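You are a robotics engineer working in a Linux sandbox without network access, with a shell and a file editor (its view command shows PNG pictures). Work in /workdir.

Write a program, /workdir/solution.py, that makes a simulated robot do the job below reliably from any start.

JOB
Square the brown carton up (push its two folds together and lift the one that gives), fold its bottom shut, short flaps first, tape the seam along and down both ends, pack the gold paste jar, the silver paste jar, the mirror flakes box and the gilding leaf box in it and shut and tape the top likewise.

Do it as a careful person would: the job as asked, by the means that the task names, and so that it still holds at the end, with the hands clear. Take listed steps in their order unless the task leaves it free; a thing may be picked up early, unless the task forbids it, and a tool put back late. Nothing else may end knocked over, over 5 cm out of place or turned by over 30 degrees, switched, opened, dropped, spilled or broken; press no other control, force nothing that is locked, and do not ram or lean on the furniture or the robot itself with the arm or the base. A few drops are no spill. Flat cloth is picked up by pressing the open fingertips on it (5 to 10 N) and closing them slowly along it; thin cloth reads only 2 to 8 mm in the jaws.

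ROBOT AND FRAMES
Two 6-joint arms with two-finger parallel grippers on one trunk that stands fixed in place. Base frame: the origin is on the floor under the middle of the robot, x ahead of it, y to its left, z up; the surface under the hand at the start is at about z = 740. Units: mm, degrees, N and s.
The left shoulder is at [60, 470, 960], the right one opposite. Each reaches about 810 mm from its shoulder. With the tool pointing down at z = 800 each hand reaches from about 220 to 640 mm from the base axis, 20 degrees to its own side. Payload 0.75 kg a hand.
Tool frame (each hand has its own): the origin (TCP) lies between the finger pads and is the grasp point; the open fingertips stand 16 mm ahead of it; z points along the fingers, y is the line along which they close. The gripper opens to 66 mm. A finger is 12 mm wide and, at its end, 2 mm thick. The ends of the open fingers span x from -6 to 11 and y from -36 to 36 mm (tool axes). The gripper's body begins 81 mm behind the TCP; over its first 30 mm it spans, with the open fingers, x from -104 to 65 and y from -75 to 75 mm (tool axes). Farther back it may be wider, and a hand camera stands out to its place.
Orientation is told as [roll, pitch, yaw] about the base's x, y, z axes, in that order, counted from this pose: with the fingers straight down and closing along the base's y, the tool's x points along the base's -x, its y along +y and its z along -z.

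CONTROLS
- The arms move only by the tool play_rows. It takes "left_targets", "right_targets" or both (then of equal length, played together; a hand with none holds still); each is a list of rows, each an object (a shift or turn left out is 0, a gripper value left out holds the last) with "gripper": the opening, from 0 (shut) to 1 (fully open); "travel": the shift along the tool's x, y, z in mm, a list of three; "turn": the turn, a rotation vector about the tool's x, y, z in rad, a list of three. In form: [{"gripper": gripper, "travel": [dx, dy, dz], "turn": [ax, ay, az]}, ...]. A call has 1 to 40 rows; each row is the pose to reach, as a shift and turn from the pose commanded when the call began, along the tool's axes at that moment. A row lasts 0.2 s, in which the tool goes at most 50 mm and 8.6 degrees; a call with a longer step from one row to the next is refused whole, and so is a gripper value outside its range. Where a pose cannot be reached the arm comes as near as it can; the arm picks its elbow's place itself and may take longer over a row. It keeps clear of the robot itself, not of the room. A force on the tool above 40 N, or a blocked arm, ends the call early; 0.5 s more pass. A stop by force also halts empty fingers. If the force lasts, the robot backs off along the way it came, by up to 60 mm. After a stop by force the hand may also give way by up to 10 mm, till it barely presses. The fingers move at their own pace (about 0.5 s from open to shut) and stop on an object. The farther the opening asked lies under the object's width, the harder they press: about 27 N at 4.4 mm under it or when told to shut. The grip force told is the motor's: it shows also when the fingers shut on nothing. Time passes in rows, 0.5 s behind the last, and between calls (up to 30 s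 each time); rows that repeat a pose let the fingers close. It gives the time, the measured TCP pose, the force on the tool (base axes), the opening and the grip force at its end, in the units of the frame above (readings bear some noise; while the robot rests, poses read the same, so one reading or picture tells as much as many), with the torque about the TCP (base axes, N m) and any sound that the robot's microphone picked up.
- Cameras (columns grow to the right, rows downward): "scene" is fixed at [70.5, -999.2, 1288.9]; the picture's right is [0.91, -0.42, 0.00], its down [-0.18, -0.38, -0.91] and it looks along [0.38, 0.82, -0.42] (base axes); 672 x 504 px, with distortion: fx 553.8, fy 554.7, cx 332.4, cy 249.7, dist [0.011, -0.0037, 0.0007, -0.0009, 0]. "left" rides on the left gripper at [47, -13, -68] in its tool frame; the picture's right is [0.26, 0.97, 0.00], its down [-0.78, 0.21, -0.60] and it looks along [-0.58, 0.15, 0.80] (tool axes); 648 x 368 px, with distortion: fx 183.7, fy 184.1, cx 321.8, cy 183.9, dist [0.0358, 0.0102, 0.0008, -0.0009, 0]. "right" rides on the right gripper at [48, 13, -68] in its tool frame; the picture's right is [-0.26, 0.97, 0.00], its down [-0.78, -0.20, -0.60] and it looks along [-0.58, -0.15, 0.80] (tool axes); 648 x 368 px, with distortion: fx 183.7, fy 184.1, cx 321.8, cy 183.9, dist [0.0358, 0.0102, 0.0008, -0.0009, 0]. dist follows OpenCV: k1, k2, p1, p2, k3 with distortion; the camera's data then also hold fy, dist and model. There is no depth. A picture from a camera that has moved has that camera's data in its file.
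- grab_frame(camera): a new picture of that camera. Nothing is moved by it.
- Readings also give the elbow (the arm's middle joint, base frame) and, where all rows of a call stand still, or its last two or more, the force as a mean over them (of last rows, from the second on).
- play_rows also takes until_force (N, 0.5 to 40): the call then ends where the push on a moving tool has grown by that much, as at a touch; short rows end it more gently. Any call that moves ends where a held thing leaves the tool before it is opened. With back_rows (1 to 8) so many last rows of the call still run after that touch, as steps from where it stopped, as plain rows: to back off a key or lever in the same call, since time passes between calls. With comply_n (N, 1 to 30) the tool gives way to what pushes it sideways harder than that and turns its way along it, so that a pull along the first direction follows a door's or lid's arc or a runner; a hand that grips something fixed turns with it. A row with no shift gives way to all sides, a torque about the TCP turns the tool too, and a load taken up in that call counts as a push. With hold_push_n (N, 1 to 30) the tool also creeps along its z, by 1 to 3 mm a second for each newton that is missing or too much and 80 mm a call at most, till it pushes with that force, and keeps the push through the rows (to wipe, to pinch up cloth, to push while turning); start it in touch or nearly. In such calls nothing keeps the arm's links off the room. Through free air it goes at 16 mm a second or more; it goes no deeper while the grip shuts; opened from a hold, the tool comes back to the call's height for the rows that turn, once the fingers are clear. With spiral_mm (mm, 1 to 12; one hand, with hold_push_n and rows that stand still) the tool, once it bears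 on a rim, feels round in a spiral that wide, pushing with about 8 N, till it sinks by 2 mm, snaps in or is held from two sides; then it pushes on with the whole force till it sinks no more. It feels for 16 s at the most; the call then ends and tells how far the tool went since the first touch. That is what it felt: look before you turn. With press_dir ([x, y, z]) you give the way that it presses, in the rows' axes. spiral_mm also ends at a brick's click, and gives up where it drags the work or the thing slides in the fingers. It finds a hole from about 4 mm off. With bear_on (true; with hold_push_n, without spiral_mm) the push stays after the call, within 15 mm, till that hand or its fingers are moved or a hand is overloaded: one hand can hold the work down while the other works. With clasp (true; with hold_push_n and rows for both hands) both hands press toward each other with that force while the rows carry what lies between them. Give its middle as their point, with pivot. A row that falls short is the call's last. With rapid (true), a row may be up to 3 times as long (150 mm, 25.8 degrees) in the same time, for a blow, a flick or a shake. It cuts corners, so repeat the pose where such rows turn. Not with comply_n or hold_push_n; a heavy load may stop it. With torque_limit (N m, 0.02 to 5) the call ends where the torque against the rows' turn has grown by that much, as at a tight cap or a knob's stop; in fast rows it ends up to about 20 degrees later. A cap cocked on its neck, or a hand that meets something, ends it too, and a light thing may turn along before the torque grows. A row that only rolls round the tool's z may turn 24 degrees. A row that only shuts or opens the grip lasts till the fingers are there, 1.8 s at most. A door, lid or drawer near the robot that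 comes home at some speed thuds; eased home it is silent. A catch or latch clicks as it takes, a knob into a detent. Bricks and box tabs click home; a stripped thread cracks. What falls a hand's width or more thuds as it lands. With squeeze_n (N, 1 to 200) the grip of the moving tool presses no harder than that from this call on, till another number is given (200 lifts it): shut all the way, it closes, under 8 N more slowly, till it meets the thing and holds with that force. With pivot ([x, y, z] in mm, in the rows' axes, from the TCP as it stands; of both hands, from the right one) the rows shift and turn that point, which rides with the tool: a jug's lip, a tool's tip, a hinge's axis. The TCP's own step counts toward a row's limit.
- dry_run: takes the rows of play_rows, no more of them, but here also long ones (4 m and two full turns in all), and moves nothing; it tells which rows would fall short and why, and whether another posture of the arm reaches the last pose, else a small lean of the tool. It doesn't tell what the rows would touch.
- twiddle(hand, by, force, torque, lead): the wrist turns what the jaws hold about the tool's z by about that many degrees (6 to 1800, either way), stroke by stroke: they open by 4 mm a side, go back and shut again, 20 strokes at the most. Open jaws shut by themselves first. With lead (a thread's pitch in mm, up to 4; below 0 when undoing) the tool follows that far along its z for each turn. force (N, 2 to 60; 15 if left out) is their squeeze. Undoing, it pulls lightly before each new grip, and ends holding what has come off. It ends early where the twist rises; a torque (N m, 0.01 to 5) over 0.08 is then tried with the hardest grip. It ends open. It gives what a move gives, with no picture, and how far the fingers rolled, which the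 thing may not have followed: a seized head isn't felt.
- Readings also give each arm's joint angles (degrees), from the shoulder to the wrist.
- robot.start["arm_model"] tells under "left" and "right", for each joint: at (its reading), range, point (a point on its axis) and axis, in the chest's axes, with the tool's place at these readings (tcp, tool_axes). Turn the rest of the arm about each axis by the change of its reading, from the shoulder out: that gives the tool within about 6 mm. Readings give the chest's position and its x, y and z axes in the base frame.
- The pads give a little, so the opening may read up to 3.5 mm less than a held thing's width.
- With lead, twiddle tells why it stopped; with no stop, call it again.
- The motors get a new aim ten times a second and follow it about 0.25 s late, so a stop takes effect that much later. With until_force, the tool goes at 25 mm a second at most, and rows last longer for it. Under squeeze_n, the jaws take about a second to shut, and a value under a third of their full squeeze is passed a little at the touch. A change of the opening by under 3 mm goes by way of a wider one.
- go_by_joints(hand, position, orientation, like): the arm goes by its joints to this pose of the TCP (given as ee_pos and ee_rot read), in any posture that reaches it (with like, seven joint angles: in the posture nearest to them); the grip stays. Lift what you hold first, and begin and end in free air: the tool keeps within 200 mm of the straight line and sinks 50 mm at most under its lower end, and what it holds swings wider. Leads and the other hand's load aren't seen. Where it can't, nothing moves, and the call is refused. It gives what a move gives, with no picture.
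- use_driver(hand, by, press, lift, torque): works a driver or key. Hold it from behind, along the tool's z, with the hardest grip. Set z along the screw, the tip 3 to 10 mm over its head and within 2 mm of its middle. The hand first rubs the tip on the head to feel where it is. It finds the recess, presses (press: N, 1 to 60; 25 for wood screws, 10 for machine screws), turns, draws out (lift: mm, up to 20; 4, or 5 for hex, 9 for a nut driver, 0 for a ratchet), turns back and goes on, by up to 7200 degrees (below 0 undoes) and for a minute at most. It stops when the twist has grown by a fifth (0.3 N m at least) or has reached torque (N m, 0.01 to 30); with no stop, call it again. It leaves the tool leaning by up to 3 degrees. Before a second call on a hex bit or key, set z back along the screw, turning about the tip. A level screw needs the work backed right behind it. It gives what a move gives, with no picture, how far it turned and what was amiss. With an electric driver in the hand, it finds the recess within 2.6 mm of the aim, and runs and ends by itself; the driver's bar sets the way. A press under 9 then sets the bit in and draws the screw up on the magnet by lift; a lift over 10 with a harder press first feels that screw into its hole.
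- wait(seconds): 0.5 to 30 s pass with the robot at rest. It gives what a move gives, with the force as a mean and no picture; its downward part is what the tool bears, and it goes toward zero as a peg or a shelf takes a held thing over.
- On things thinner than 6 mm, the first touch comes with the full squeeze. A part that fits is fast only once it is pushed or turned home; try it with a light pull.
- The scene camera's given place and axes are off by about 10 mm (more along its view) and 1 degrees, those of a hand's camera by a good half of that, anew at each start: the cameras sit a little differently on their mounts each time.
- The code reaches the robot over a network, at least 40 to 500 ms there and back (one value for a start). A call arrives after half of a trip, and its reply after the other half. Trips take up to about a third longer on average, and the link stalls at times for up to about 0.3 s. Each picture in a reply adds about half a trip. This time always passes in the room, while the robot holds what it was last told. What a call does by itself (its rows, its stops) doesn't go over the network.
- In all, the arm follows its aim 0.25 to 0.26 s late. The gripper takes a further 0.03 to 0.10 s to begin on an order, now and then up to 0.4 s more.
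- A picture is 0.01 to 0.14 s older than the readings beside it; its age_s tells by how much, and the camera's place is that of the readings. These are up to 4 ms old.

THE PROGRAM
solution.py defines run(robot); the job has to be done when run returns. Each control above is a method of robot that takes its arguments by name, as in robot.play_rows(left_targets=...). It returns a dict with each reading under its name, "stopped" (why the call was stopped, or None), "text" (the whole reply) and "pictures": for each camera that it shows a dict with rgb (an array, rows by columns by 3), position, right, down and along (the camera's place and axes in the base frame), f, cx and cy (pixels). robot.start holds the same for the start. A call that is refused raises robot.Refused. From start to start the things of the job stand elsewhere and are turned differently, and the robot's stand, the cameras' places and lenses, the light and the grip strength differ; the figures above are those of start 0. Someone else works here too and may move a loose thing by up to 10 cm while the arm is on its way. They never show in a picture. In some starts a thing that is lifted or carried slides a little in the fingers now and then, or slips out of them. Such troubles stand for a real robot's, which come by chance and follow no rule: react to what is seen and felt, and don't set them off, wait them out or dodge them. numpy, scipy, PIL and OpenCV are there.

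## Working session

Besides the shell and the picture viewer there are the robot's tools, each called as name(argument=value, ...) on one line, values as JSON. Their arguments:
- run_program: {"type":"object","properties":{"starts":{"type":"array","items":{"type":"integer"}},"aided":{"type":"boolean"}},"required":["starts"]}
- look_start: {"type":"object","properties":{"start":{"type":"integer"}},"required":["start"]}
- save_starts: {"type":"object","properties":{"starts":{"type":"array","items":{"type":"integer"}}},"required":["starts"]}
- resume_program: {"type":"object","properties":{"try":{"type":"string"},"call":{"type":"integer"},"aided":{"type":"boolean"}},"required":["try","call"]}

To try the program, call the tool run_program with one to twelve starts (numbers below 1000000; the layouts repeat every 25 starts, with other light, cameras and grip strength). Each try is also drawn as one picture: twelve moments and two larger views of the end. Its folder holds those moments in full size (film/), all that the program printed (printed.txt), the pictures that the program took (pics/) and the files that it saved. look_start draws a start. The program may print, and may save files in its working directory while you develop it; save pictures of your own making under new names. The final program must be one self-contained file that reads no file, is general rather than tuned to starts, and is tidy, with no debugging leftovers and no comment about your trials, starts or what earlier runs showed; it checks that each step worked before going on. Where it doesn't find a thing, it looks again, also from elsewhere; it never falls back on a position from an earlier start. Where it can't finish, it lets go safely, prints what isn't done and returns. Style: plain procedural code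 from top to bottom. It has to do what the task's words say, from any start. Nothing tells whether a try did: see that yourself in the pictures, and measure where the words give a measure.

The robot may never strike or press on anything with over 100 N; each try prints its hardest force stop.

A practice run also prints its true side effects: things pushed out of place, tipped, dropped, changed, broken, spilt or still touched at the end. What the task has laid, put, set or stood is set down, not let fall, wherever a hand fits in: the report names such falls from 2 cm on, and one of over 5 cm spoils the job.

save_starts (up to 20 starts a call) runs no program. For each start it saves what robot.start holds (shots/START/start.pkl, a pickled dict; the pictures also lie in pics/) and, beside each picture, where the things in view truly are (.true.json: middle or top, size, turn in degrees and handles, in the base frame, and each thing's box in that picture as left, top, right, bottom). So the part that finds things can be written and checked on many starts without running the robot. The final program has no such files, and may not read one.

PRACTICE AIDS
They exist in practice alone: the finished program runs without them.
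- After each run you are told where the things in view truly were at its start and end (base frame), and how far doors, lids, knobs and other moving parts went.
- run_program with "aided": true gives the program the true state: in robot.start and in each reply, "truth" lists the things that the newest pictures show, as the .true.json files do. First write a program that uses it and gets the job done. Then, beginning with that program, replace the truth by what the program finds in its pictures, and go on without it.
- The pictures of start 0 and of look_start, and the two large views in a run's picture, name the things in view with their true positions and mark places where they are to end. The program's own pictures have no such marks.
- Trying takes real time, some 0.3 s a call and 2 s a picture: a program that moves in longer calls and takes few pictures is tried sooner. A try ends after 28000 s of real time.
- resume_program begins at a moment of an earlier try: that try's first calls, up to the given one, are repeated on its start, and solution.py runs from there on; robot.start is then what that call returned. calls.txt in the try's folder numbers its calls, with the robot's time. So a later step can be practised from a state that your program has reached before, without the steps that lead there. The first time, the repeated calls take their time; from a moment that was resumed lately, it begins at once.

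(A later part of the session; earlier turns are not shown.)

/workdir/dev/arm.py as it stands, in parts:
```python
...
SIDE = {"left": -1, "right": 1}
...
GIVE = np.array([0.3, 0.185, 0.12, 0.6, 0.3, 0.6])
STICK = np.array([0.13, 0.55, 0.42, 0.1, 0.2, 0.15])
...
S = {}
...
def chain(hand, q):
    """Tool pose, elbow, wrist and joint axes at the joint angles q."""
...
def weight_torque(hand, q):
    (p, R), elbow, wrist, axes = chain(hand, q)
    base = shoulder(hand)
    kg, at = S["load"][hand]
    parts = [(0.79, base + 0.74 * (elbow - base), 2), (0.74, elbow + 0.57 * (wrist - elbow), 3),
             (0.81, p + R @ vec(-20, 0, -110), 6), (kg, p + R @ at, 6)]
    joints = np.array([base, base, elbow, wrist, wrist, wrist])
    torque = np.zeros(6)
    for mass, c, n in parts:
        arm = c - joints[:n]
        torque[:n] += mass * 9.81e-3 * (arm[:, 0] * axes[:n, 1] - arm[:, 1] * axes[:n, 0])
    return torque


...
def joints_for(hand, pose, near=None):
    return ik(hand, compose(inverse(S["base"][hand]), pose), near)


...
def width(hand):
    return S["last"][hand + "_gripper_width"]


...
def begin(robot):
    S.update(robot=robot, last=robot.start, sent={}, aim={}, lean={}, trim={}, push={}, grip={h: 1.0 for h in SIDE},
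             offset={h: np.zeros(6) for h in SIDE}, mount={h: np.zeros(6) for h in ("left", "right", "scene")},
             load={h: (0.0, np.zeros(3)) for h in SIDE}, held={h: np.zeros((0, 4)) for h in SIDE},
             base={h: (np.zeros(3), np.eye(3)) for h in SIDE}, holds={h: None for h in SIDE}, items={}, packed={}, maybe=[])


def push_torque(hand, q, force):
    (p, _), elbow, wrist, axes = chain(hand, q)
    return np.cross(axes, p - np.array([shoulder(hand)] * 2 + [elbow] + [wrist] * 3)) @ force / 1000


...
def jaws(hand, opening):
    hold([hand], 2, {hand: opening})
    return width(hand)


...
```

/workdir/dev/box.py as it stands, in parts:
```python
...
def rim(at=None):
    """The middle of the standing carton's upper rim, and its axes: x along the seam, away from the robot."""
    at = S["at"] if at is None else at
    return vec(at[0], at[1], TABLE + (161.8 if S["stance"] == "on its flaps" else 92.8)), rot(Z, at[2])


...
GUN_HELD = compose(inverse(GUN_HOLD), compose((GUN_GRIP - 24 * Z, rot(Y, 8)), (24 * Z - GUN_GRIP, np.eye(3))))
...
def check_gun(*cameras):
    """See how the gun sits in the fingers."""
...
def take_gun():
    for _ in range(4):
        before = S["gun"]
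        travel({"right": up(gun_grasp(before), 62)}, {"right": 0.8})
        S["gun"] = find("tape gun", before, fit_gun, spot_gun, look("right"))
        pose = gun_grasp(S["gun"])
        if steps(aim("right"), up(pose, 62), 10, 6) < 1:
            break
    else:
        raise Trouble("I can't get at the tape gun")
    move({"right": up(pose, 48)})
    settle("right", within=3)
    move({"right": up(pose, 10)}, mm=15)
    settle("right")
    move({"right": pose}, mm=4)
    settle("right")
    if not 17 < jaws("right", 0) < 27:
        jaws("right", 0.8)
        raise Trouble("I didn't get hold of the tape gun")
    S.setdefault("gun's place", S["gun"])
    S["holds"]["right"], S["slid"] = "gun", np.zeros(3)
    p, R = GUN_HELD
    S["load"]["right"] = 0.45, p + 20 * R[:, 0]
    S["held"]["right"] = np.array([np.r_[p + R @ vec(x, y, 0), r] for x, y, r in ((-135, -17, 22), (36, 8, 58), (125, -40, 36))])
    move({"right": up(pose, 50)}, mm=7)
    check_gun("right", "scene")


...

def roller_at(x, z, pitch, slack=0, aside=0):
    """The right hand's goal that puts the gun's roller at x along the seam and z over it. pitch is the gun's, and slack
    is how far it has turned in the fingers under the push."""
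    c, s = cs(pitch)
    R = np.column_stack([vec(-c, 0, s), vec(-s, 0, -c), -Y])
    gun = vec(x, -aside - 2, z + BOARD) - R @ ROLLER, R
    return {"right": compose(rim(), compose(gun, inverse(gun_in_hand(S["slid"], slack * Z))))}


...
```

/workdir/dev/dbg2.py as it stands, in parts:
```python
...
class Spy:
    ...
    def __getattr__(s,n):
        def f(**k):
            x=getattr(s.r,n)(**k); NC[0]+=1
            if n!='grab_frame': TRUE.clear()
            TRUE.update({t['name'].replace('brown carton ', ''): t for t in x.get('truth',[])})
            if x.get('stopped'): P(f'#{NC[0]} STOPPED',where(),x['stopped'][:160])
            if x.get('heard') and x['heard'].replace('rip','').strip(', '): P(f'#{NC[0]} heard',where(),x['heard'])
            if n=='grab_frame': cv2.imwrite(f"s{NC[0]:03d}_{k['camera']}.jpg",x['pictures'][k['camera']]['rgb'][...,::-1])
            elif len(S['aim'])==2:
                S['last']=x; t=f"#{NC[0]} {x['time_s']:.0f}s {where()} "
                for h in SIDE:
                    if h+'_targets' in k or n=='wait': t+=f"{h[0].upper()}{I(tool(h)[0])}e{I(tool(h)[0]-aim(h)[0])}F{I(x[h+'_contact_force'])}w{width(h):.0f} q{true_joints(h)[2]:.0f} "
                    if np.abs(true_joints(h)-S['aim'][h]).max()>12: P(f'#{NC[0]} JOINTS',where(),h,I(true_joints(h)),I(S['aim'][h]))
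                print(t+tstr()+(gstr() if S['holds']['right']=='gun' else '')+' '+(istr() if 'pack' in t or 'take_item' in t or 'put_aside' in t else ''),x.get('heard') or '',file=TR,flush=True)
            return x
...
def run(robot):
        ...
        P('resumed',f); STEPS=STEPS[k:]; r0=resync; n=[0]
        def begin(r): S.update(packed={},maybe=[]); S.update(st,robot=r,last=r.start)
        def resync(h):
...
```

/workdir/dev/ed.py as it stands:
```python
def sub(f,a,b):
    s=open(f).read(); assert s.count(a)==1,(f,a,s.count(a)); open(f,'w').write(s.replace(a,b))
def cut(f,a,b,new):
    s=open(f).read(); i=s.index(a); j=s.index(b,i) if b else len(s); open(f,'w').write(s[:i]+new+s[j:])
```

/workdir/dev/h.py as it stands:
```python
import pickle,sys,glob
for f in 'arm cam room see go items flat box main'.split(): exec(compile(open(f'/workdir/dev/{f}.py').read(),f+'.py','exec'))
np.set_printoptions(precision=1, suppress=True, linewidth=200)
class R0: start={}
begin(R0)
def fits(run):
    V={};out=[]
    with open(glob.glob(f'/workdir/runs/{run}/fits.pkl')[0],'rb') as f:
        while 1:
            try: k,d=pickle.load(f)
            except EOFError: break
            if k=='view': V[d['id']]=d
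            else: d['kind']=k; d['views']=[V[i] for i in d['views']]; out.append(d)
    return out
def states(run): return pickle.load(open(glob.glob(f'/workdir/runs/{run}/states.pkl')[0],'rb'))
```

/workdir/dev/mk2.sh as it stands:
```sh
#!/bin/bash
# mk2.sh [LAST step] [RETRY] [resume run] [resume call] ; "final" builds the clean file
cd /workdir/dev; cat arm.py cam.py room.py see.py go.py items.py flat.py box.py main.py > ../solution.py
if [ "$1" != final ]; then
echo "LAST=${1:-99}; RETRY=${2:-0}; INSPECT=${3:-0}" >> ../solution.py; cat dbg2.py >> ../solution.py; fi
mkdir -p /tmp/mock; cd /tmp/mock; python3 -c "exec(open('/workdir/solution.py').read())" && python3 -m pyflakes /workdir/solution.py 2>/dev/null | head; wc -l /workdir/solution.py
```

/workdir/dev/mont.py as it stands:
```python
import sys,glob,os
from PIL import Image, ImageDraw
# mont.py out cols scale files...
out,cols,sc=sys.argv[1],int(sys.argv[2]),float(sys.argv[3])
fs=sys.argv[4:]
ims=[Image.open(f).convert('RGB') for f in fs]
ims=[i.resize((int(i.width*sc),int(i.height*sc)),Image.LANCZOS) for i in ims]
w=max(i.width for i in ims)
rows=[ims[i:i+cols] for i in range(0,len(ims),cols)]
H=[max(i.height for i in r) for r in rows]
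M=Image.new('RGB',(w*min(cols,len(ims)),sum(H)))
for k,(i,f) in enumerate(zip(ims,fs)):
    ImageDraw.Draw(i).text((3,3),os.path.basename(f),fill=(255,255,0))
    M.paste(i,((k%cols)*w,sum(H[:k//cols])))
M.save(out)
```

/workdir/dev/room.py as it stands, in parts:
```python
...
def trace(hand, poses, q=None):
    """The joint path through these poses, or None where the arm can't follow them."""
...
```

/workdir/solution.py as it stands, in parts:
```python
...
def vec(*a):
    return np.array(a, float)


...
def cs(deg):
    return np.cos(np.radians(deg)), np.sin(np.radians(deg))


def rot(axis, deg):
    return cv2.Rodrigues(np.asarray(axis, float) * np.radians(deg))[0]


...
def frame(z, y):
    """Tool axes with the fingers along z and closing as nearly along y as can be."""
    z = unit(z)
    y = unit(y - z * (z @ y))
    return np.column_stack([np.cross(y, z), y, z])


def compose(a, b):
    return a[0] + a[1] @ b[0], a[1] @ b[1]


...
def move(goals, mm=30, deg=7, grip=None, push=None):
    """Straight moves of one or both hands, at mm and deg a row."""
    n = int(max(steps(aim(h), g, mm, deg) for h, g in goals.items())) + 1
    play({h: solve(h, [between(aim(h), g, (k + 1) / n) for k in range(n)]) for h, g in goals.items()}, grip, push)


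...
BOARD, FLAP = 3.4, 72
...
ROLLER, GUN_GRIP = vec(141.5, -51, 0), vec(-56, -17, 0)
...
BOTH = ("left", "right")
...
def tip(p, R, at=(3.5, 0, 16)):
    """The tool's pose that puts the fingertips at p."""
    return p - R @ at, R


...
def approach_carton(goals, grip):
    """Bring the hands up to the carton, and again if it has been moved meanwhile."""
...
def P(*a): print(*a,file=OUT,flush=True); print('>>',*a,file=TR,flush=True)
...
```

```bash
cd /workdir; cat > dev/tp.sh <<'E'
#!/bin/bash
# short tape trace
grep -E 'lay_tape|slid|TROUBLE|gun \[' /workdir/runs/$1/trace.txt | grep -vE 'JOINTS|>> #|fit |lay_tape:[0-9]+ L' | sed -E 's/ [0-9]+s [a-z>]*>lay_tape//; s/ R\[[^]]*\]/ /; s/ [BT]:[^ ]*//g; s/w2[12] //; s/(C\[[^ ]* [^ ]* [^ ]*)[^]]*/\1/' | cut -c1-150
E
chmod +x dev/tp.sh; dev/tp.sh 048_start55; dev/tp.sh 049_start50; python3 dev/mont.py v/m.png 2 1 runs/048*/end*.png runs/049*/end*.png
```

```text
>>   #148 gun [448 -540 4] moved[1 1 0] sh0.72 err[1.8 0.6 1. ]
>>   #156 slid [-1 0 1]  gun[-4 1 -2][1 -1 -1] roller[310 -494 -117]
>>   #165 slid [0 0 -1]  gun[0 1 0][0 -1 0] roller[145 -65 -43]
#169:1620 e[-1 1 -2]F[-11 -7 -9]q54 C[383 -38 -12] gun[-1 1 0][0 -1 0] roller[128 -6 -54]  
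#170:1621 e[0 1 -3]F[8 6 -1]q54 C[383 -38 -12] gun[-1 2 0][0 -1 0] roller[129 -6 -56]  
#171:1621 e[-1 3 0]F[15 7 -3]q62 C[383 -38 -12] gun[0 2 1][-2 -1 6] roller[116 -6 -54]  
#172:1622 e[-1 3 -2]F[-3 -7 -8]q51 C[383 -38 -12] gun[1 2 0][0 -1 7] roller[117 -3 -4]  rip
#173:1622 e[-2 3 -2]F[2 -2 -6]q51 C[383 -38 -12] gun[0 1 0][0 -1 6] roller[115 -4 -3]  
#174:1622 e[-11 9 1]F[12 10 3]q52 C[383 -38 -12] gun[2 2 0][-1 1 2] roller[77 6 11]  rip
#175:1624 e[-2 2 0]F[12 10 2]q56 C[383 -38 -12] gun[1 1 0][-1 1 2] roller[71 2 12]  
#176:1625 e[-1 2 0]F[8 8 4]q56 C[383 -38 -12] gun[2 2 0][0 1 2] roller[72 3 11]  rip
#177:1625 e[2 -1 2]F[9 6 8]q62 C[383 -38 -12] gun[1 1 1][-1 1 2] roller[67 -1 11]  
#178:1626 e[2 -1 2]F[7 6 7]q69 C[383 -38 -12] gun[1 1 0][-1 1 1] roller[31 0 11]  rip, rip
#182:1631 e[2 -1 1]F[4 7 5]q83 C[383 -38 -12] gun[1 1 -1][0 1 2] roller[-95 0 11]  rip, rip, rip, rip
#183:1633 e[2 0 -1]F[1 1 4]q97 C[383 -38 -12] gun[0 0 -1][-1 0 5] roller[-96 -4 11]  
#184:1634 e[0 1 -2]F[1 0 0]q97 C[383 -38 -12] gun[1 -1 -1][0 0 0] roller[-107 -2 6]  
#185:1635 e[0 0 -3]F[3 -8 -5]q96 C[383 -38 -12] gun[1 -1 0][0 1 0] roller[-133 0 1]  
#186:1636 e[0 0 -2]F[1 1 -2]q99 C[383 -38 -12] gun[1 -1 -1][0 1 -1] roller[-137 -2 -33]  
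#187:1637 e[0 0 -2]F[-3 8 -5]q100 C[383 -38 -12] gun[1 -1 -1][1 0 -1] roller[-124 -2 -33]  
#188:1638 e[1 0 -2]F[-6 9 -6]q101 C[383 -38 -12] gun[2 -1 0][1 0 -5] roller[-117 0 -32]  
#189:1639 e[2 -1 0]F[-5 2 1]q103 C[383 -38 -12] gun[2 -2 -1][1 0 -6] roller[-117 -2 -52]  rip
#190:1641 e[2 -1 -4]F[-4 2 -9]q103 C[383 -38 -12] gun[2 -1 0][1 1 -5] roller[-117 0 -50]  
#191:1641 e[1 0 -3]F[-4 2 -8]q102 C[383 -38 -12] gun[3 -1 0][1 1 -5] roller[-118 0 -49]  snap
#192:1646 e[1 0 -1]F[0 0 -8]q99 C[383 -38 -12] gun[3 -1 0][2 0 -5] roller[-153 -1 -49]  
#193:1647 e[1 1 -2]F[-3 -8 -10]q73 C[383 -38 -12] gun[2 0 0][2 1 -6] roller[-159 1 57]  
>>   #202 gun [452 -543 6] moved[4 -3 2] sh0.70 err[1.5 0.  0.8]
>>   #171 gun [443 -460 -4] moved[1 0 0] sh0.58 err[-0.1 -1.7  1. ]
>>   #180 slid [0 0 0]  gun[-1 2 -1][0 3 2] roller[315 -428 -125]
>>   #187 slid [1 0 -9]  gun[2 3 -5][1 2 0] roller[151 -50 -41]
#190:1620 e[2 -1 0]F[-11 -7 -8]q58 C[382 -33 -15] gun[3 2 -4][-1 1 1] roller[137 -5 -55]  
#191:1621 e[2 0 1]F[0 -1 -5]q58 C[382 -33 -15] gun[3 3 -4][-2 1 0] roller[136 -5 -55]  
#192:1621 e[-3 3 2]F[14 7 -1]w23 q67 C[382 -33 -15] gun[3 3 -3][-2 2 6] roller[116 -2 -54]  
#193:1622 e[-4 4 4]F[-8 -8 -8]w23 q55 C[382 -33 -15] gun[3 3 -4][1 1 6] roller[113 3 0]  
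#194:1622 e[-4 5 4]F[8 4 1]w23 q55 C[382 -33 -15] gun[3 3 -4][0 2 6] roller[113 4 0]  
#195:1622 e[-10 9 2]F[6 5 -3]q55 C[382 -33 -15] gun[4 3 -4][-2 2 1] roller[75 6 11]  rip
#196:1624 e[-1 2 1]F[12 10 2]q58 C[382 -33 -15] gun[4 3 -4][-2 2 1] roller[71 1 10]  
#197:1625 e[-1 2 1]F[9 7 7]q59 C[382 -33 -15] gun[4 3 -4][0 2 0] roller[70 3 11]  rip
#198:1625 e[2 -1 3]F[9 8 7]q64 C[382 -33 -15] gun[4 3 -4][0 2 0] roller[66 -1 10]  
#199:1626 e[3 -2 3]F[9 7 8]q70 C[382 -33 -15] gun[4 3 -3][-2 1 1] roller[33 -6 10]  rip, rip
#203:1631 e[3 -1 1]F[5 8 7]q81 C[382 -33 -15] gun[2 3 -3][-2 0 1] roller[-95 -8 10]  rip, rip, rip, rip
#204:1633 e[1 -1 -3]F[1 -2 1]q92 C[382 -33 -15] gun[3 1 -2][-2 0 -1] roller[-115 -10 -8]  rip
#205:1634 e[0 -1 -3]F[1 -6 -4]q92 C[382 -33 -15] gun[2 0 -2][0 0 -3] roller[-112 -9 2]  
#206:1635 e[2 -1 0]F[3 -8 -5]q90 C[382 -33 -15] gun[3 1 -2][-1 0 -3] roller[-135 -8 -1]  
#207:1636 e[1 0 0]F[1 -1 -3]q93 C[382 -33 -15] gun[3 0 -1][-1 1 -3] roller[-138 -7 -35]  
#208:1637 e[0 1 0]F[-3 10 -6]q94 C[382 -33 -15] gun[2 0 -1][-1 0 -3] roller[-128 -8 -36]  
#209:1638 e[2 0 -2]F[-4 10 -7]w23 q95 C[382 -33 -15] gun[3 0 -1][0 1 -6] roller[-116 -6 -32]  
#210:1639 e[2 0 3]F[-4 2 0]w23 q97 C[382 -33 -15] gun[2 -1 -1][1 0 -6] roller[-117 -7 -50]  
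#211:1641 e[2 -1 -1]F[-3 4 -8]w23 q97 C[382 -33 -15] gun[2 -1 -1][2 0 -6] roller[-118 -10 -48]  
#212:1641 e[2 0 1]F[-3 2 -8]w23 q97 C[382 -33 -15] gun[2 -1 -1][2 -1 -6] roller[-120 -10 -45]  snap
#213:1646 e[2 0 1]F[0 1 -9]q94 C[382 -33 -15] gun[2 -1 -1][3 -1 -5] roller[-152 -12 -46]  
#214:1647 e[0 1 1]F[-4 -9 -11]q70 C[382 -33 -15] gun[3 2 -3][1 -1 -5] roller[-156 -11 59]  
>>   #223 gun [444 -456 8] moved[1 4 12] sh0.60 err[ 1.  -1.1  1.5]
```

View /workdir/v/m.png

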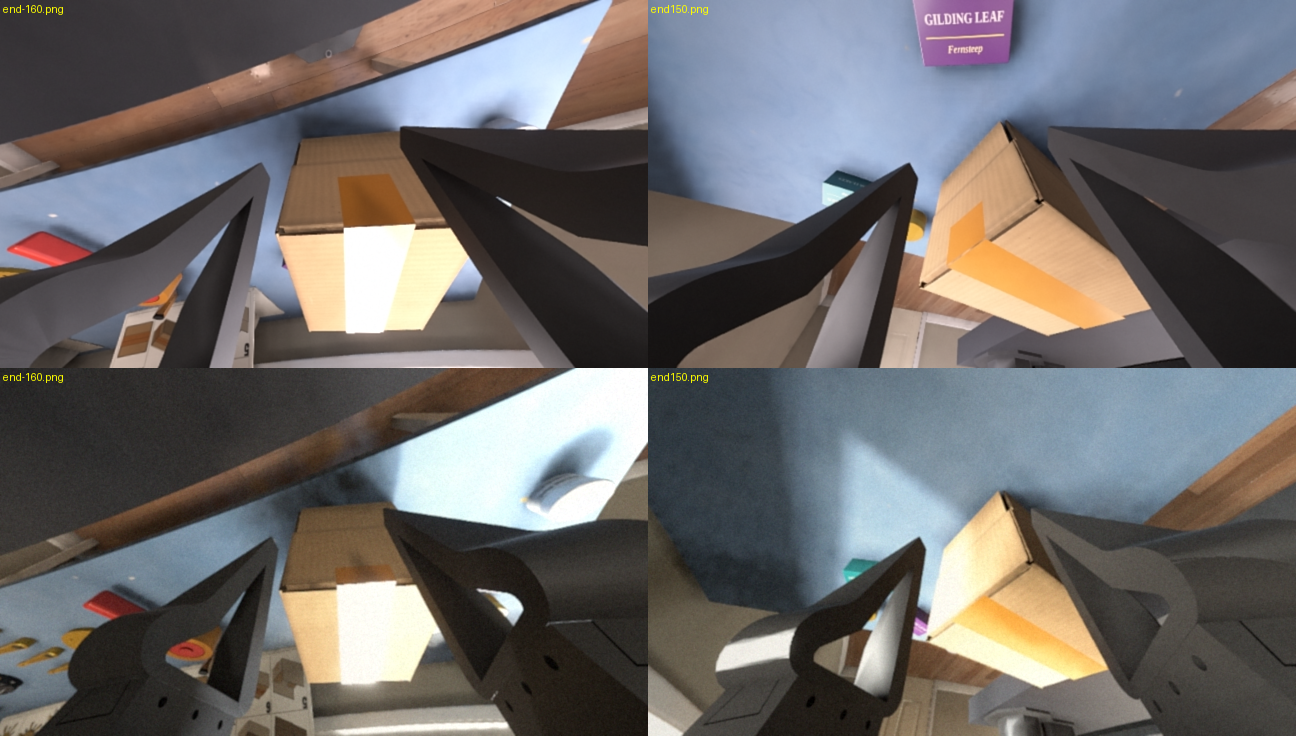

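```bash
cd /workdir/dev; python3 - <<'E'
exec(open('ed.py').read())
sub('box.py',"def roller_at(x, z, pitch, slack=0, aside=0):","def roller_at(x, z, pitch, slack=0, aside=0, yaw=0):")
sub('box.py',"    R = np.column_stack([vec(-c, 0, s), vec(-s, 0, -c), -Y])","    R = rot(Z, yaw) @ np.column_stack([vec(-c, 0, s), vec(-s, 0, -c), -Y])")
E
cat > e34.py <<'E'

def experiment():
    def across(z):
        return {"left": compose(rim(), tip(vec(-30, 0, z + BOARD), frame(vec(cs(50)[1], 0, -cs(50)[0]), Y), (9, 0, 16)))}
    def lay_tape():
        approach_carton(lambda: {**across(85), **roller_at(145, -40, -100, aside=60)}, {"left": 1})
        check_gun(*BOTH, "scene"); u=rim()[1][:,0]
        move(across(2), mm=6, push={"left": -8 * Z})
        move(across(-1), mm=1, push={"left": -16 * Z})
        for f,yaw,p in (7,5,-102),(7,0,-102),(7,-5,-102),(7,0,-102),(4,-5,-102),(12,0,-102),(12,5,-102),(7,0,-115),(7,0,-94):
            P('lay_tape PASS',f,yaw,p)
            move(roller_at(130,-54,p+5,0,yaw=yaw),mm=12)
            move({**across(-1),**roller_at(110,-54,p,6,yaw=yaw)},mm=3,push={'right':-f*u,'left':-16*Z+f*u/2})
            move(roller_at(110,-12,p,6,yaw=yaw),mm=5)
            move({**across(-1),**roller_at(130,-15,p+5,0,yaw=yaw)},mm=8,push={'right':0*u,'left':-16*Z})
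    take_gun(); lay_tape()
E
./mk2.sh 4 0 0; cat e34.py >> ../solution.py
```

```text
1929 /workdir/solution.py
```

resume_program(try="047_start50", call=169, aided=true)

```text
start 50: the program ran to its end; ended at 439 s after 78 calls; force stops 0; side effects: kit carton back bottom is still touched; kit carton front bottom is still touched; kit gun is still touched; kit gun does not stay where it was left; picture: runs/050_start50/film.png
truly, at the start (base frame, mm): gold paste jar middle [598.0, 205.0, 758.0], turned -50.0 degrees; brown carton inside top [293.0, -78.0, 813.0], turned -74.0 degrees; silver paste jar middle [368.0, 260.0, 758.0], turned -60.0 degrees; mirror flakes box middle [598.0, 105.0, 757.0], turned -165.0 degrees; gilding leaf box middle [406.0, 113.0, 754.0], turned -152.0 degrees; brown carton left wall middle [323.0, -38.0, 748.0], turned to 2.0 degrees (shut 90.0, open 0.0); brown carton back wall middle [371.0, -202.0, 751.0], turned to 178.0 degrees (shut 90.0, open 0.0); brown carton left bottom flap middle [248.0, -60.0, 748.0], turned to 0.0 degrees (shut 90.0, open 0.0); brown carton front bottom flap middle [253.0, -90.0, 742.0], turned to 0.0 degrees (shut 90.0, open 0.0); brown carton left top flap middle [397.0, -17.0, 748.0], turned to 0.0 degrees (shut 90.0, open 0.0); brown carton front top flap middle [409.0, -44.0, 742.0], turned to 0.0 degrees (shut 90.0, open 0.0); brown carton back bottom flap middle [293.0, -224.0, 751.0], turned to 0.0 degrees (shut 90.0, open 0.0); brown carton back top flap middle [449.0, -179.0, 751.0], turned to 0.0 degrees (shut 90.0, open 0.0); brown carton right wall middle [379.0, -231.0, 744.0], turned to 2.0 degrees (shut 90.0, open 0.0); brown carton right bottom flap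 middle [305.0, -252.0, 744.0], turned to -0.0 degrees (shut 90.0, open 0.0); brown carton right top flap middle [454.0, -209.0, 744.0], turned to -0.0 degrees (shut 90.0, open 0.0)
truly, at the end (base frame, mm): brown carton middle [389.0, 38.0, 856.0], turned 166.0 degrees; gold paste jar middle [598.0, 205.0, 758.0], turned -50.0 degrees; brown carton inside top [371.0, -32.0, 896.0], turned 166.0 degrees; silver paste jar middle [368.0, 260.0, 758.0], turned -60.0 degrees; mirror flakes box middle [598.0, 105.0, 757.0], turned -165.0 degrees; gilding leaf box middle [493.0, 215.0, 754.0], turned 149.0 degrees; brown carton right bottom flap middle [310.0, -15.0, 898.0], turned to 90.0 degrees (shut 90.0, open 0.0); brown carton front bottom flap middle [380.0, 3.0, 902.0], turned to 90.3 degrees (shut 90.0, open 0.0); brown carton back bottom flap middle [368.0, -68.0, 902.0], turned to 90.3 degrees (shut 90.0, open 0.0); brown carton left bottom flap middle [438.0, -51.0, 898.0], turned to 90.0 degrees (shut 90.0, open 0.0); brown carton right wall middle [275.0, -7.0, 856.0], turned to 92.6 degrees (shut 90.0, open 0.0); brown carton back wall middle [359.0, -103.0, 856.0], turned to 87.4 degrees (shut 90.0, open 0.0); red tape gun middle [566.0, -83.0, 1015.0], turned 42.0 degrees; brown carton left wall middle [473.0, -58.0, 856.0], turned to 92.6 degrees (shut 90.0, open 0.0); brown carton right top flap middle [275.0, -7.0, 779.0], turned to 0.0 degrees (shut 90.0, open 0.0); brown carton front top flap middle [389.0, 37.0, 775.0], turned to 0.3 degrees (shut 90.0, open 0.0)
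truly, parts that move: brown carton left wall turns from 90 (shut) to 0 (open) degrees: 2 at the start, 2 to 92.6 on the way, 92.6 at the end; brown carton back wall turns from 90 (shut) to 0 (open) degrees: 178 at the start, 87.4 to 178 on the way, 87.4 at the end; brown carton left bottom flap turns from 90 (shut) to 0 (open) degrees: 0 at the start, 0 to 90 on the way, 90 at the end; brown carton front bottom flap turns from 90 (shut) to 0 (open) degrees: 0 at the start, 0 to 90.3 on the way, 90.3 at the end; brown carton left top flap turns from 90 (shut) to 0 (open) degrees: 0 at the start, 0 to 0 on the way, 0 at the end; brown carton front top flap turns from 90 (shut) to 0 (open) degrees: 0 at the start, 0 to 0.9 on the way, 0.3 at the end; brown carton back bottom flap turns from 90 (shut) to 0 (open) degrees: 0 at the start, 0 to 90.3 on the way, 90.3 at the end; brown carton back top flap turns from 90 (shut) to 0 (open) degrees: 0 at the start, 0 to 0.7 on the way, 0.7 at the end
halt
```

```bash
cd /workdir; dev/tp.sh 050_start50
```

```text
>>   #171 gun [443 -460 -4] moved[1 0 0] sh0.58 err[ 0.  -1.7  1.1]
>>   #181 slid [-4 0 -7]  gun[-1 2 0][0 2 2] roller[316 -424 -122]
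>>   #188 slid [-2 0 -3]  gun[1 4 -5][-1 0 1] roller[150 -64 -44]
>> lay_tape PASS 7 5 -102
#191:1941 e[0 0 1]F[-10 -8 -8]q54 C[382 -33 -15] gun[2 2 -2][-3 0 0] roller[135 -3 -57]  
#192:1942 e[-2 0 3]F[-4 -2 -6]q54 C[382 -33 -15] gun[2 3 -3][-3 0 1] roller[133 -2 -55]  
#194:1943 e[-5 5 1]F[-8 -9 -10]q53 C[378 -32 -14] gun[2 3 -3][0 0 6] roller[113 2 -15]  
#195:1944 e[-4 5 1]F[8 3 -2]q53 C[378 -32 -14] gun[2 3 -3][0 0 6] roller[112 3 -15]  
>> lay_tape PASS 7 0 -102
#197:1941 e[-1 2 0]F[-3 -2 -7]q42 C[378 -32 -14] gun[4 3 -3][-1 2 1] roller[135 7 -21]  
#198:1941 e[0 0 -1]F[14 8 0]q57 C[378 -32 -14] gun[4 3 -4][0 2 1] roller[137 6 -61]  
#199:1942 e[-1 0 -1]F[0 0 -5]q57 C[378 -32 -14] gun[4 2 -3][0 2 1] roller[136 5 -61]  
#201:1943 e[-5 6 0]F[-7 -8 -10]q56 C[378 -31 -14] gun[5 4 -3][-3 3 6] roller[111 10 -18]  
#202:1944 e[-5 6 0]F[1 -1 -6]q55 C[378 -31 -14] gun[4 4 -3][-1 2 6] roller[111 10 -17]  
>> lay_tape PASS 7 -5 -102
#204:1941 e[-1 1 1]F[-5 -4 -7]q46 C[378 -31 -14] gun[6 3 -3][-1 3 1] roller[136 10 -21]  
#205:1941 e[0 1 -2]F[14 9 -2]q59 C[378 -31 -14] gun[6 3 -3][0 3 1] roller[138 9 -63]  
#206:1942 e[-1 1 -1]F[-6 -4 -8]q59 C[378 -31 -14] gun[6 3 -3][-1 3 2] roller[138 8 -63]  
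#208:1943 e[-5 5 0]F[-6 -8 -9]q57 C[378 -31 -14] gun[7 4 -3][-2 3 6] roller[112 9 -20]  
#209:1944 e[-5 5 0]F[-2 -3 -9]q57 C[378 -31 -14] gun[7 3 -3][-2 3 6] roller[112 9 -20]  
>> lay_tape PASS 7 0 -102
#211:1941 e[-1 1 1]F[-4 -4 -9]q49 C[378 -31 -14] gun[7 3 -4][-3 3 1] roller[138 6 -24]  
#212:1941 e[0 0 1]F[2 1 0]q56 C[378 -31 -14] gun[8 3 -3][-3 2 2] roller[141 4 -63]  
#214:1943 e[-6 5 0]F[-8 -8 -10]q56 C[378 -31 -14] gun[7 4 -3][-3 3 6] roller[111 9 -20]  
#215:1944 e[-6 5 1]F[5 1 -3]q56 C[378 -31 -14] gun[8 4 -3][-3 3 6] roller[110 10 -20]  
>> lay_tape PASS 4 -5 -102
#217:1941 e[-1 1 2]F[3 2 -4]q46 C[378 -31 -14] gun[10 3 -4][1 3 2] roller[139 10 -25]  
#218:1941 e[0 1 -1]F[13 9 -1]q59 C[378 -31 -14] gun[9 3 -3][-1 2 1] roller[139 6 -66]  
#219:1942 e[-1 1 -1]F[4 2 -3]q59 C[378 -31 -14] gun[9 3 -3][-2 2 2] roller[140 5 -66]  
#221:1943 e[-3 2 1]F[-7 -9 -10]q58 C[378 -31 -14] gun[9 4 -3][-3 2 5] roller[113 6 -22]  
#222:1944 e[-3 2 3]F[-1 -3 -8]q58 C[378 -31 -14] gun[9 4 -3][-3 2 5] roller[113 6 -20]  
>> lay_tape PASS 12 0 -102
#224:1941 e[-1 -1 3]F[-8 -5 -10]q49 C[378 -31 -14] gun[10 4 -4][-3 2 2] roller[142 3 -24]  
#225:1941 e[-1 1 2]F[1 0 0]q57 C[378 -31 -14] gun[10 3 -3][-3 2 2] roller[140 6 -64]  
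#227:1943 e[-10 9 1]F[-6 -10 -10]q56 C[376 -32 -14] gun[11 5 -3][-3 2 6] roller[110 12 -24]  rip
#228:1944 e[-10 9 1]F[0 -2 -9]q56 C[376 -32 -14] gun[11 5 -3][-3 2 6] roller[110 12 -24]  
>> lay_tape PASS 12 5 -102
#230:1941 e[-1 1 1]F[-7 -4 -10]q46 C[376 -32 -14] gun[12 4 -3][-3 2 2] roller[141 5 -28]  
#231:1941 e[0 2 0]F[1 0 0]q54 C[376 -32 -14] gun[12 4 -3][-1 2 2] roller[141 8 -68]  
#233:1943 e[-10 10 2]F[-6 -9 -11]q53 C[374 -31 -14] gun[12 5 -3][-1 3 6] roller[108 15 -24]  
#234:1944 e[-10 10 2]F[-1 -3 -8]q53 C[374 -31 -14] gun[12 5 -3][-2 2 6] roller[108 14 -23]  
>> lay_tape PASS 7 0 -115
#236:1941 e[0 0 1]F[-5 -4 -8]q43 C[374 -31 -14] gun[13 3 -3][0 3 1] roller[139 9 -29]  
#237:1941 e[0 1 -1]F[10 9 -3]q76 C[374 -31 -14] gun[14 2 -3][-2 3 1] roller[137 8 -68]  
#239:1943 e[-7 7 -1]F[2 0 -9]q74 C[374 -31 -14] gun[14 3 -3][0 3 5] roller[106 15 -28]  
>> lay_tape PASS 7 0 -94
#241:1941 e[0 1 -1]F[-3 -2 -7]q68 C[374 -31 -14] gun[16 2 -4][-1 3 1] roller[138 10 -32]  
#242:1941 e[0 1 0]F[-15 -8 -10]q40 C[374 -31 -14] gun[16 3 -4][1 3 0] roller[135 11 -72]  
#243:1942 e[-1 1 3]F[-5 -2 -7]q39 C[374 -31 -14] gun[16 3 -4][1 3 0] roller[134 10 -70]  
#245:1943 e[-6 7 1]F[-11 -9 -11]q38 C[374 -31 -14] gun[15 8 -6][20 6 2] roller[102 38 -24]  
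#246:1944 e[-6 7 0]F[6 2 -1]q39 C[374 -31 -14] gun[14 9 -6][18 5 1] roller[101 34 -25]  
```

```bash
cd /workdir/dev; python3 - <<'E'
exec(open('ed.py').read())
sub('arm.py','''    (p, _), elbow, wrist, axes = chain(hand, q)
    return np.cross(axes, p - np.array(''','''    (p, R), elbow, wrist, axes = chain(hand, q)
    return np.cross(axes, p + R @ S["point"][hand] - np.array(''')
sub('arm.py','holds={h: None for h in SIDE}, ','point={h: np.zeros(3) for h in SIDE},\n             holds={h: None for h in SIDE}, ')
sub('box.py','''    S["load"]["right"] = 0.45, p + 20 * R[:, 0]''','''    S["load"]["right"], S["point"]["right"] = (0.45, p + 20 * R[:, 0]), p + R @ ROLLER''')
sub('box.py','''    jaws("right", 0.8)
    lift_off''','''    S["point"]["right"] = np.zeros(3)
    jaws("right", 0.8)
    lift_off''')
sub('dbg2.py',"S.update(packed={},maybe=[])","S.update(packed={},maybe=[],point={h:0*Z for h in SIDE})")
sub('dbg2.py',"w{width(h):.0f}","w{width(h):.1f}")
cut('e34.py','        for f,yaw,p in','    take_gun()','''        for yaw in 0,-4:
            P('lay_tape PASS',yaw); p=-102; z=-66
            move(roller_at(130,z,p+5,0,yaw=yaw),mm=12)
            move(roller_at(114,z,p,6,yaw=yaw),mm=4,push={'right':-2*u})
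            for f in 3,4,5,6,7,8:
                move({**across(-1),**roller_at(114,z,p,6,yaw=yaw)},push={'right':-f*u,'left':-16*Z+(f-2)*u})
                z+=9; move(roller_at(114,z,p,6,yaw=yaw),mm=5); P('lay_tape',f)
            move({**across(-1),**roller_at(130,-15,p+5,0,yaw=yaw)},mm=8,push={'right':0*u,'left':-16*Z})
''')
E
sed -i 's/ s\/w2\[12\] \/\/;//' tp.sh
./mk2.sh 4 0 0; cat e34.py >> ../solution.py
python3 - <<'E'
exec(open('/workdir/dev/h.py').read())
st=states('047_start50')[169][1]; S.update(st); S['slid']=0*Z; S['point']['right']=GUN_HELD[0]+GUN_HELD[1]@ROLLER; F=rim()[1]
for a in (114,-50,-102,6),(0,11,-106,6),(-99,11,-140,6),(-116,-35,-145,-6):
    q=joints_for('right',roller_at(*a)['right']); J=np.array([push_torque('right',q,F[:,i]) for i in range(3)])
    print(a,q,'\n',J@np.diag(np.radians(GIVE))@J.T*1000, 'stick mm',np.abs(J)@np.radians(STICK)*1000)
E
```

```text
1931 /workdir/solution.py
(114, -50, -102, 6) [ 37.9  26.   62.1  25.2  56.  -46.5] 
 [[ 2.9 -1.   0.2]
 [-1.   1.5  0.7]
 [ 0.2  0.7  1.5]] stick mm [5.1 4.9 8.9]
(0, 11, -106, 6) [ 53.3  11.6  72.4   9.9  53.4 -28. ] 
 [[ 3.  -0.7  0.2]
 [-0.7  1.1  0.6]
 [ 0.2  0.6  1.4]] stick mm [3.7 4.5 8.7]
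(-99, 11, -140, 6) [ 94.5  11.2  89.4 -58.   55.8  26. ] 
 [[ 2.3 -0.3  0.7]
 [-0.3  1.   0.6]
 [ 0.7  0.6  1.6]] stick mm [3.6 4.4 7.5]
(-116, -35, -145, -6) [101.9  20.9  94.  -77.3  63.9  39.1] 
 [[ 1.8 -0.4  0.5]
 [-0.4  1.1  0.6]
 [ 0.5  0.6  1.8]] stick mm [3.7 4.4 7. ]
```

resume_program(try="047_start50", call=169, aided=true)

```text
start 50: the program ran to its end; ended at 379 s after 61 calls; force stops 0; side effects: kit carton back bottom is still touched; kit carton front bottom is still touched; kit gun is still touched; picture: runs/051_start50/film.png
truly, at the start (base frame, mm): gold paste jar middle [598.0, 205.0, 758.0], turned -50.0 degrees; brown carton inside top [293.0, -78.0, 813.0], turned -74.0 degrees; silver paste jar middle [368.0, 260.0, 758.0], turned -60.0 degrees; mirror flakes box middle [598.0, 105.0, 757.0], turned -165.0 degrees; gilding leaf box middle [406.0, 113.0, 754.0], turned -152.0 degrees; brown carton left wall middle [323.0, -38.0, 748.0], turned to 2.0 degrees (shut 90.0, open 0.0); brown carton back wall middle [371.0, -202.0, 751.0], turned to 178.0 degrees (shut 90.0, open 0.0); brown carton left bottom flap middle [248.0, -60.0, 748.0], turned to 0.0 degrees (shut 90.0, open 0.0); brown carton front bottom flap middle [253.0, -90.0, 742.0], turned to 0.0 degrees (shut 90.0, open 0.0); brown carton left top flap middle [397.0, -17.0, 748.0], turned to 0.0 degrees (shut 90.0, open 0.0); brown carton front top flap middle [409.0, -44.0, 742.0], turned to 0.0 degrees (shut 90.0, open 0.0); brown carton back bottom flap middle [293.0, -224.0, 751.0], turned to 0.0 degrees (shut 90.0, open 0.0); brown carton back top flap middle [449.0, -179.0, 751.0], turned to 0.0 degrees (shut 90.0, open 0.0); brown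 carton right wall middle [379.0, -231.0, 744.0], turned to 2.0 degrees (shut 90.0, open 0.0); brown carton right bottom flap middle [305.0, -252.0, 744.0], turned to -0.0 degrees (shut 90.0, open 0.0); brown carton right top flap middle [454.0, -209.0, 744.0], turned to -0.0 degrees (shut 90.0, open 0.0)
truly, at the end (base frame, mm): brown carton middle [400.0, 35.0, 856.0], turned 164.0 degrees; gold paste jar middle [598.0, 205.0, 758.0], turned -50.0 degrees; brown carton inside top [381.0, -34.0, 896.0], turned 164.0 degrees; silver paste jar middle [368.0, 260.0, 758.0], turned -60.0 degrees; mirror flakes box middle [598.0, 105.0, 757.0], turned -165.0 degrees; gilding leaf box middle [493.0, 215.0, 754.0], turned 149.0 degrees; brown carton right bottom flap middle [316.0, -17.0, 898.0], turned to 90.0 degrees (shut 90.0, open 0.0); brown carton back bottom flap middle [369.0, -69.0, 902.0], turned to 90.3 degrees (shut 90.0, open 0.0); brown carton front bottom flap middle [391.0, 0.0, 902.0], turned to 90.3 degrees (shut 90.0, open 0.0); brown carton right wall middle [282.0, -7.0, 856.0], turned to 89.1 degrees (shut 90.0, open 0.0); red tape gun middle [541.0, -93.0, 1030.0], turned -6.0 degrees; brown carton left bottom flap middle [444.0, -51.0, 898.0], turned to 90.0 degrees (shut 90.0, open 0.0); brown carton back wall middle [360.0, -103.0, 856.0], turned to 90.9 degrees (shut 90.0, open 0.0); brown carton left wall middle [478.0, -62.0, 856.0], turned to 89.1 degrees (shut 90.0, open 0.0); brown carton right top flap middle [282.0, -7.0, 779.0], turned to 0.0 degrees (shut 90.0, open 0.0); brown carton back top flap middle [360.0, -103.0, 775.0], turned to 0.2 degrees (shut 90.0, open 0.0)
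truly, parts that move: brown carton left wall turns from 90 (shut) to 0 (open) degrees: 2 at the start, 2 to 90.3 on the way, 89.1 at the end; brown carton back wall turns from 90 (shut) to 0 (open) degrees: 178 at the start, 89.7 to 178 on the way, 90.9 at the end; brown carton left bottom flap turns from 90 (shut) to 0 (open) degrees: 0 at the start, 0 to 90 on the way, 90 at the end; brown carton front bottom flap turns from 90 (shut) to 0 (open) degrees: 0 at the start, 0 to 90.3 on the way, 90.3 at the end; brown carton left top flap turns from 90 (shut) to 0 (open) degrees: 0 at the start, 0 to 0 on the way, 0 at the end; brown carton front top flap turns from 90 (shut) to 0 (open) degrees: 0 at the start, 0 to 0.9 on the way, 0.8 at the end; brown carton back bottom flap turns from 90 (shut) to 0 (open) degrees: 0 at the start, 0 to 90.3 on the way, 90.3 at the end; brown carton back top flap turns from 90 (shut) to 0 (open) degrees: 0 at the start, 0 to 0.2 on the way, 0.2 at the end
halt
```

```bash
cd /workdir; dev/tp.sh 051_start50
```

```text
>>   #171 gun [444 -460 -4] moved[2 0 0] sh0.53 err[ 0.5 -1.7  1.1]
>>   #180 slid [0 0 0]  gun[-1 2 0][0 2 2] roller[316 -425 -123]
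>>   #187 slid [1 0 -13]  gun[2 3 -4][-1 0 0] roller[150 -60 -45]
>> lay_tape PASS 0
#190:1943 e[-1 -1 -5]F[-10 -6 -6]w21.6 q62 C[382 -33 -15] gun[2 2 -3][-2 1 0] roller[132 -15 -71]  
#191:1944 e[4 -2 -3]F[15 6 -1]w22.0 q68 C[382 -33 -15] gun[2 2 -3][0 1 4] roller[117 -13 -69]  
#192:1946 e[3 -2 -3]F[9 4 -2]w22.0 q69 C[382 -33 -15] gun[2 3 -3][0 1 4] roller[116 -13 -70]  
#194:1947 e[1 -1 -4]F[3 0 -9]w22.0 q67 C[382 -33 -15] gun[2 2 -3][0 1 5] roller[116 -13 -62]  
>> lay_tape 3
#196:1947 e[-1 1 -7]F[2 -1 -9]w22.3 q66 C[382 -33 -15] gun[2 4 -3][-2 1 6] roller[116 -12 -55]  
>> lay_tape 4
#198:1947 e[-2 1 -3]F[-2 -5 -9]w22.3 q64 C[382 -33 -15] gun[2 3 -3][-2 1 7] roller[118 -11 -42]  
>> lay_tape 5
#200:1947 e[-2 2 -3]F[-6 -7 -10]w22.3 q62 C[382 -33 -15] gun[3 4 -3][-3 1 6] roller[116 -10 -34]  
>> lay_tape 6
#201:1946 e[-2 2 -1]F[-2 -6 -10]w22.3 q61 C[382 -33 -15] gun[2 3 -3][0 1 6] roller[115 -11 -32]  
#203:1947 e[-2 3 -5]F[-6 -9 -10]w22.3 q60 C[382 -33 -15] gun[3 3 -3][-2 1 6] roller[116 -9 -27]  
>> lay_tape 7
#204:1946 e[-2 3 -4]F[1 -3 -6]w22.3 q59 C[382 -33 -15] gun[3 4 -3][-2 1 6] roller[116 -9 -26]  rip
#206:1947 e[-4 4 -5]F[-6 -9 -10]w22.7 q58 C[382 -33 -15] gun[2 4 -4][-2 1 6] roller[116 -8 -17]  rip
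>> lay_tape 8
#207:1948 e[-3 4 -2]F[8 1 -1]w22.7 q57 C[381 -33 -15] gun[3 4 -3][0 0 6] roller[116 -9 -14]  
>> lay_tape PASS -4
#209:1943 e[3 0 -3]F[1 2 -5]w21.6 q49 C[381 -33 -15] gun[4 3 -4][1 2 2] roller[141 -4 -21]  
#210:1943 e[2 -1 -4]F[13 7 -2]w21.6 q63 C[381 -33 -15] gun[4 3 -3][-2 2 2] roller[139 -10 -73]  snap
#211:1944 e[1 -1 -3]F[-1 -1 -5]w21.6 q64 C[381 -33 -15] gun[4 2 -3][-2 2 2] roller[140 -9 -72]  
#212:1944 e[3 -3 -3]F[13 7 -2]w22.0 q71 C[381 -33 -15] gun[4 3 -3][-1 2 4] roller[116 -11 -72]  
#214:1947 e[0 0 -2]F[2 -1 -10]w22.0 q69 C[381 -33 -15] gun[4 3 -3][-1 2 5] roller[114 -5 -61]  
>> lay_tape 3
#216:1947 e[-2 2 -3]F[2 -1 -9]w22.3 q67 C[381 -33 -15] gun[5 4 -3][-1 2 5] roller[114 -5 -54]  
>> lay_tape 4
#218:1947 e[-4 2 -4]F[0 -3 -9]w22.3 q66 C[381 -33 -15] gun[4 4 -3][-1 2 6] roller[114 -4 -45]  
>> lay_tape 5
#220:1947 e[-4 2 -1]F[-7 -8 -9]w22.3 q63 C[381 -33 -15] gun[5 4 -3][-1 3 6] roller[115 -5 -34]  
>> lay_tape 6
#221:1946 e[-4 2 -1]F[9 3 0]w22.3 q64 C[381 -33 -15] gun[4 4 -4][-2 2 7] roller[117 -4 -33]  
#223:1947 e[-4 3 -2]F[2 -2 -6]w22.3 q64 C[380 -32 -15] gun[4 4 -3][-1 2 6] roller[112 -4 -34]  rip
#224:1947 e[-4 3 -4]F[-6 -9 -8]w22.3 q62 C[380 -32 -15] gun[5 4 -3][-3 3 6] roller[114 -4 -28]  
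>> lay_tape 7
#225:1946 e[-4 2 -1]F[-4 -5 -8]w22.3 q61 C[380 -32 -15] gun[4 4 -4][0 3 6] roller[112 -4 -25]  
#227:1947 e[-4 3 -2]F[7 0 -2]w22.3 q61 C[380 -32 -15] gun[5 4 -3][-5 2 6] roller[114 -7 -26]  
#228:1947 e[-3 4 -4]F[-6 -10 -10]w22.3 q58 C[380 -32 -15] gun[4 4 -3][-3 2 6] roller[113 -6 -18]  rip
>> lay_tape 8
#229:1948 e[-3 4 -4]F[9 3 0]w22.3 q58 C[380 -32 -15] gun[4 3 -4][-1 2 6] roller[114 -5 -18]  
```

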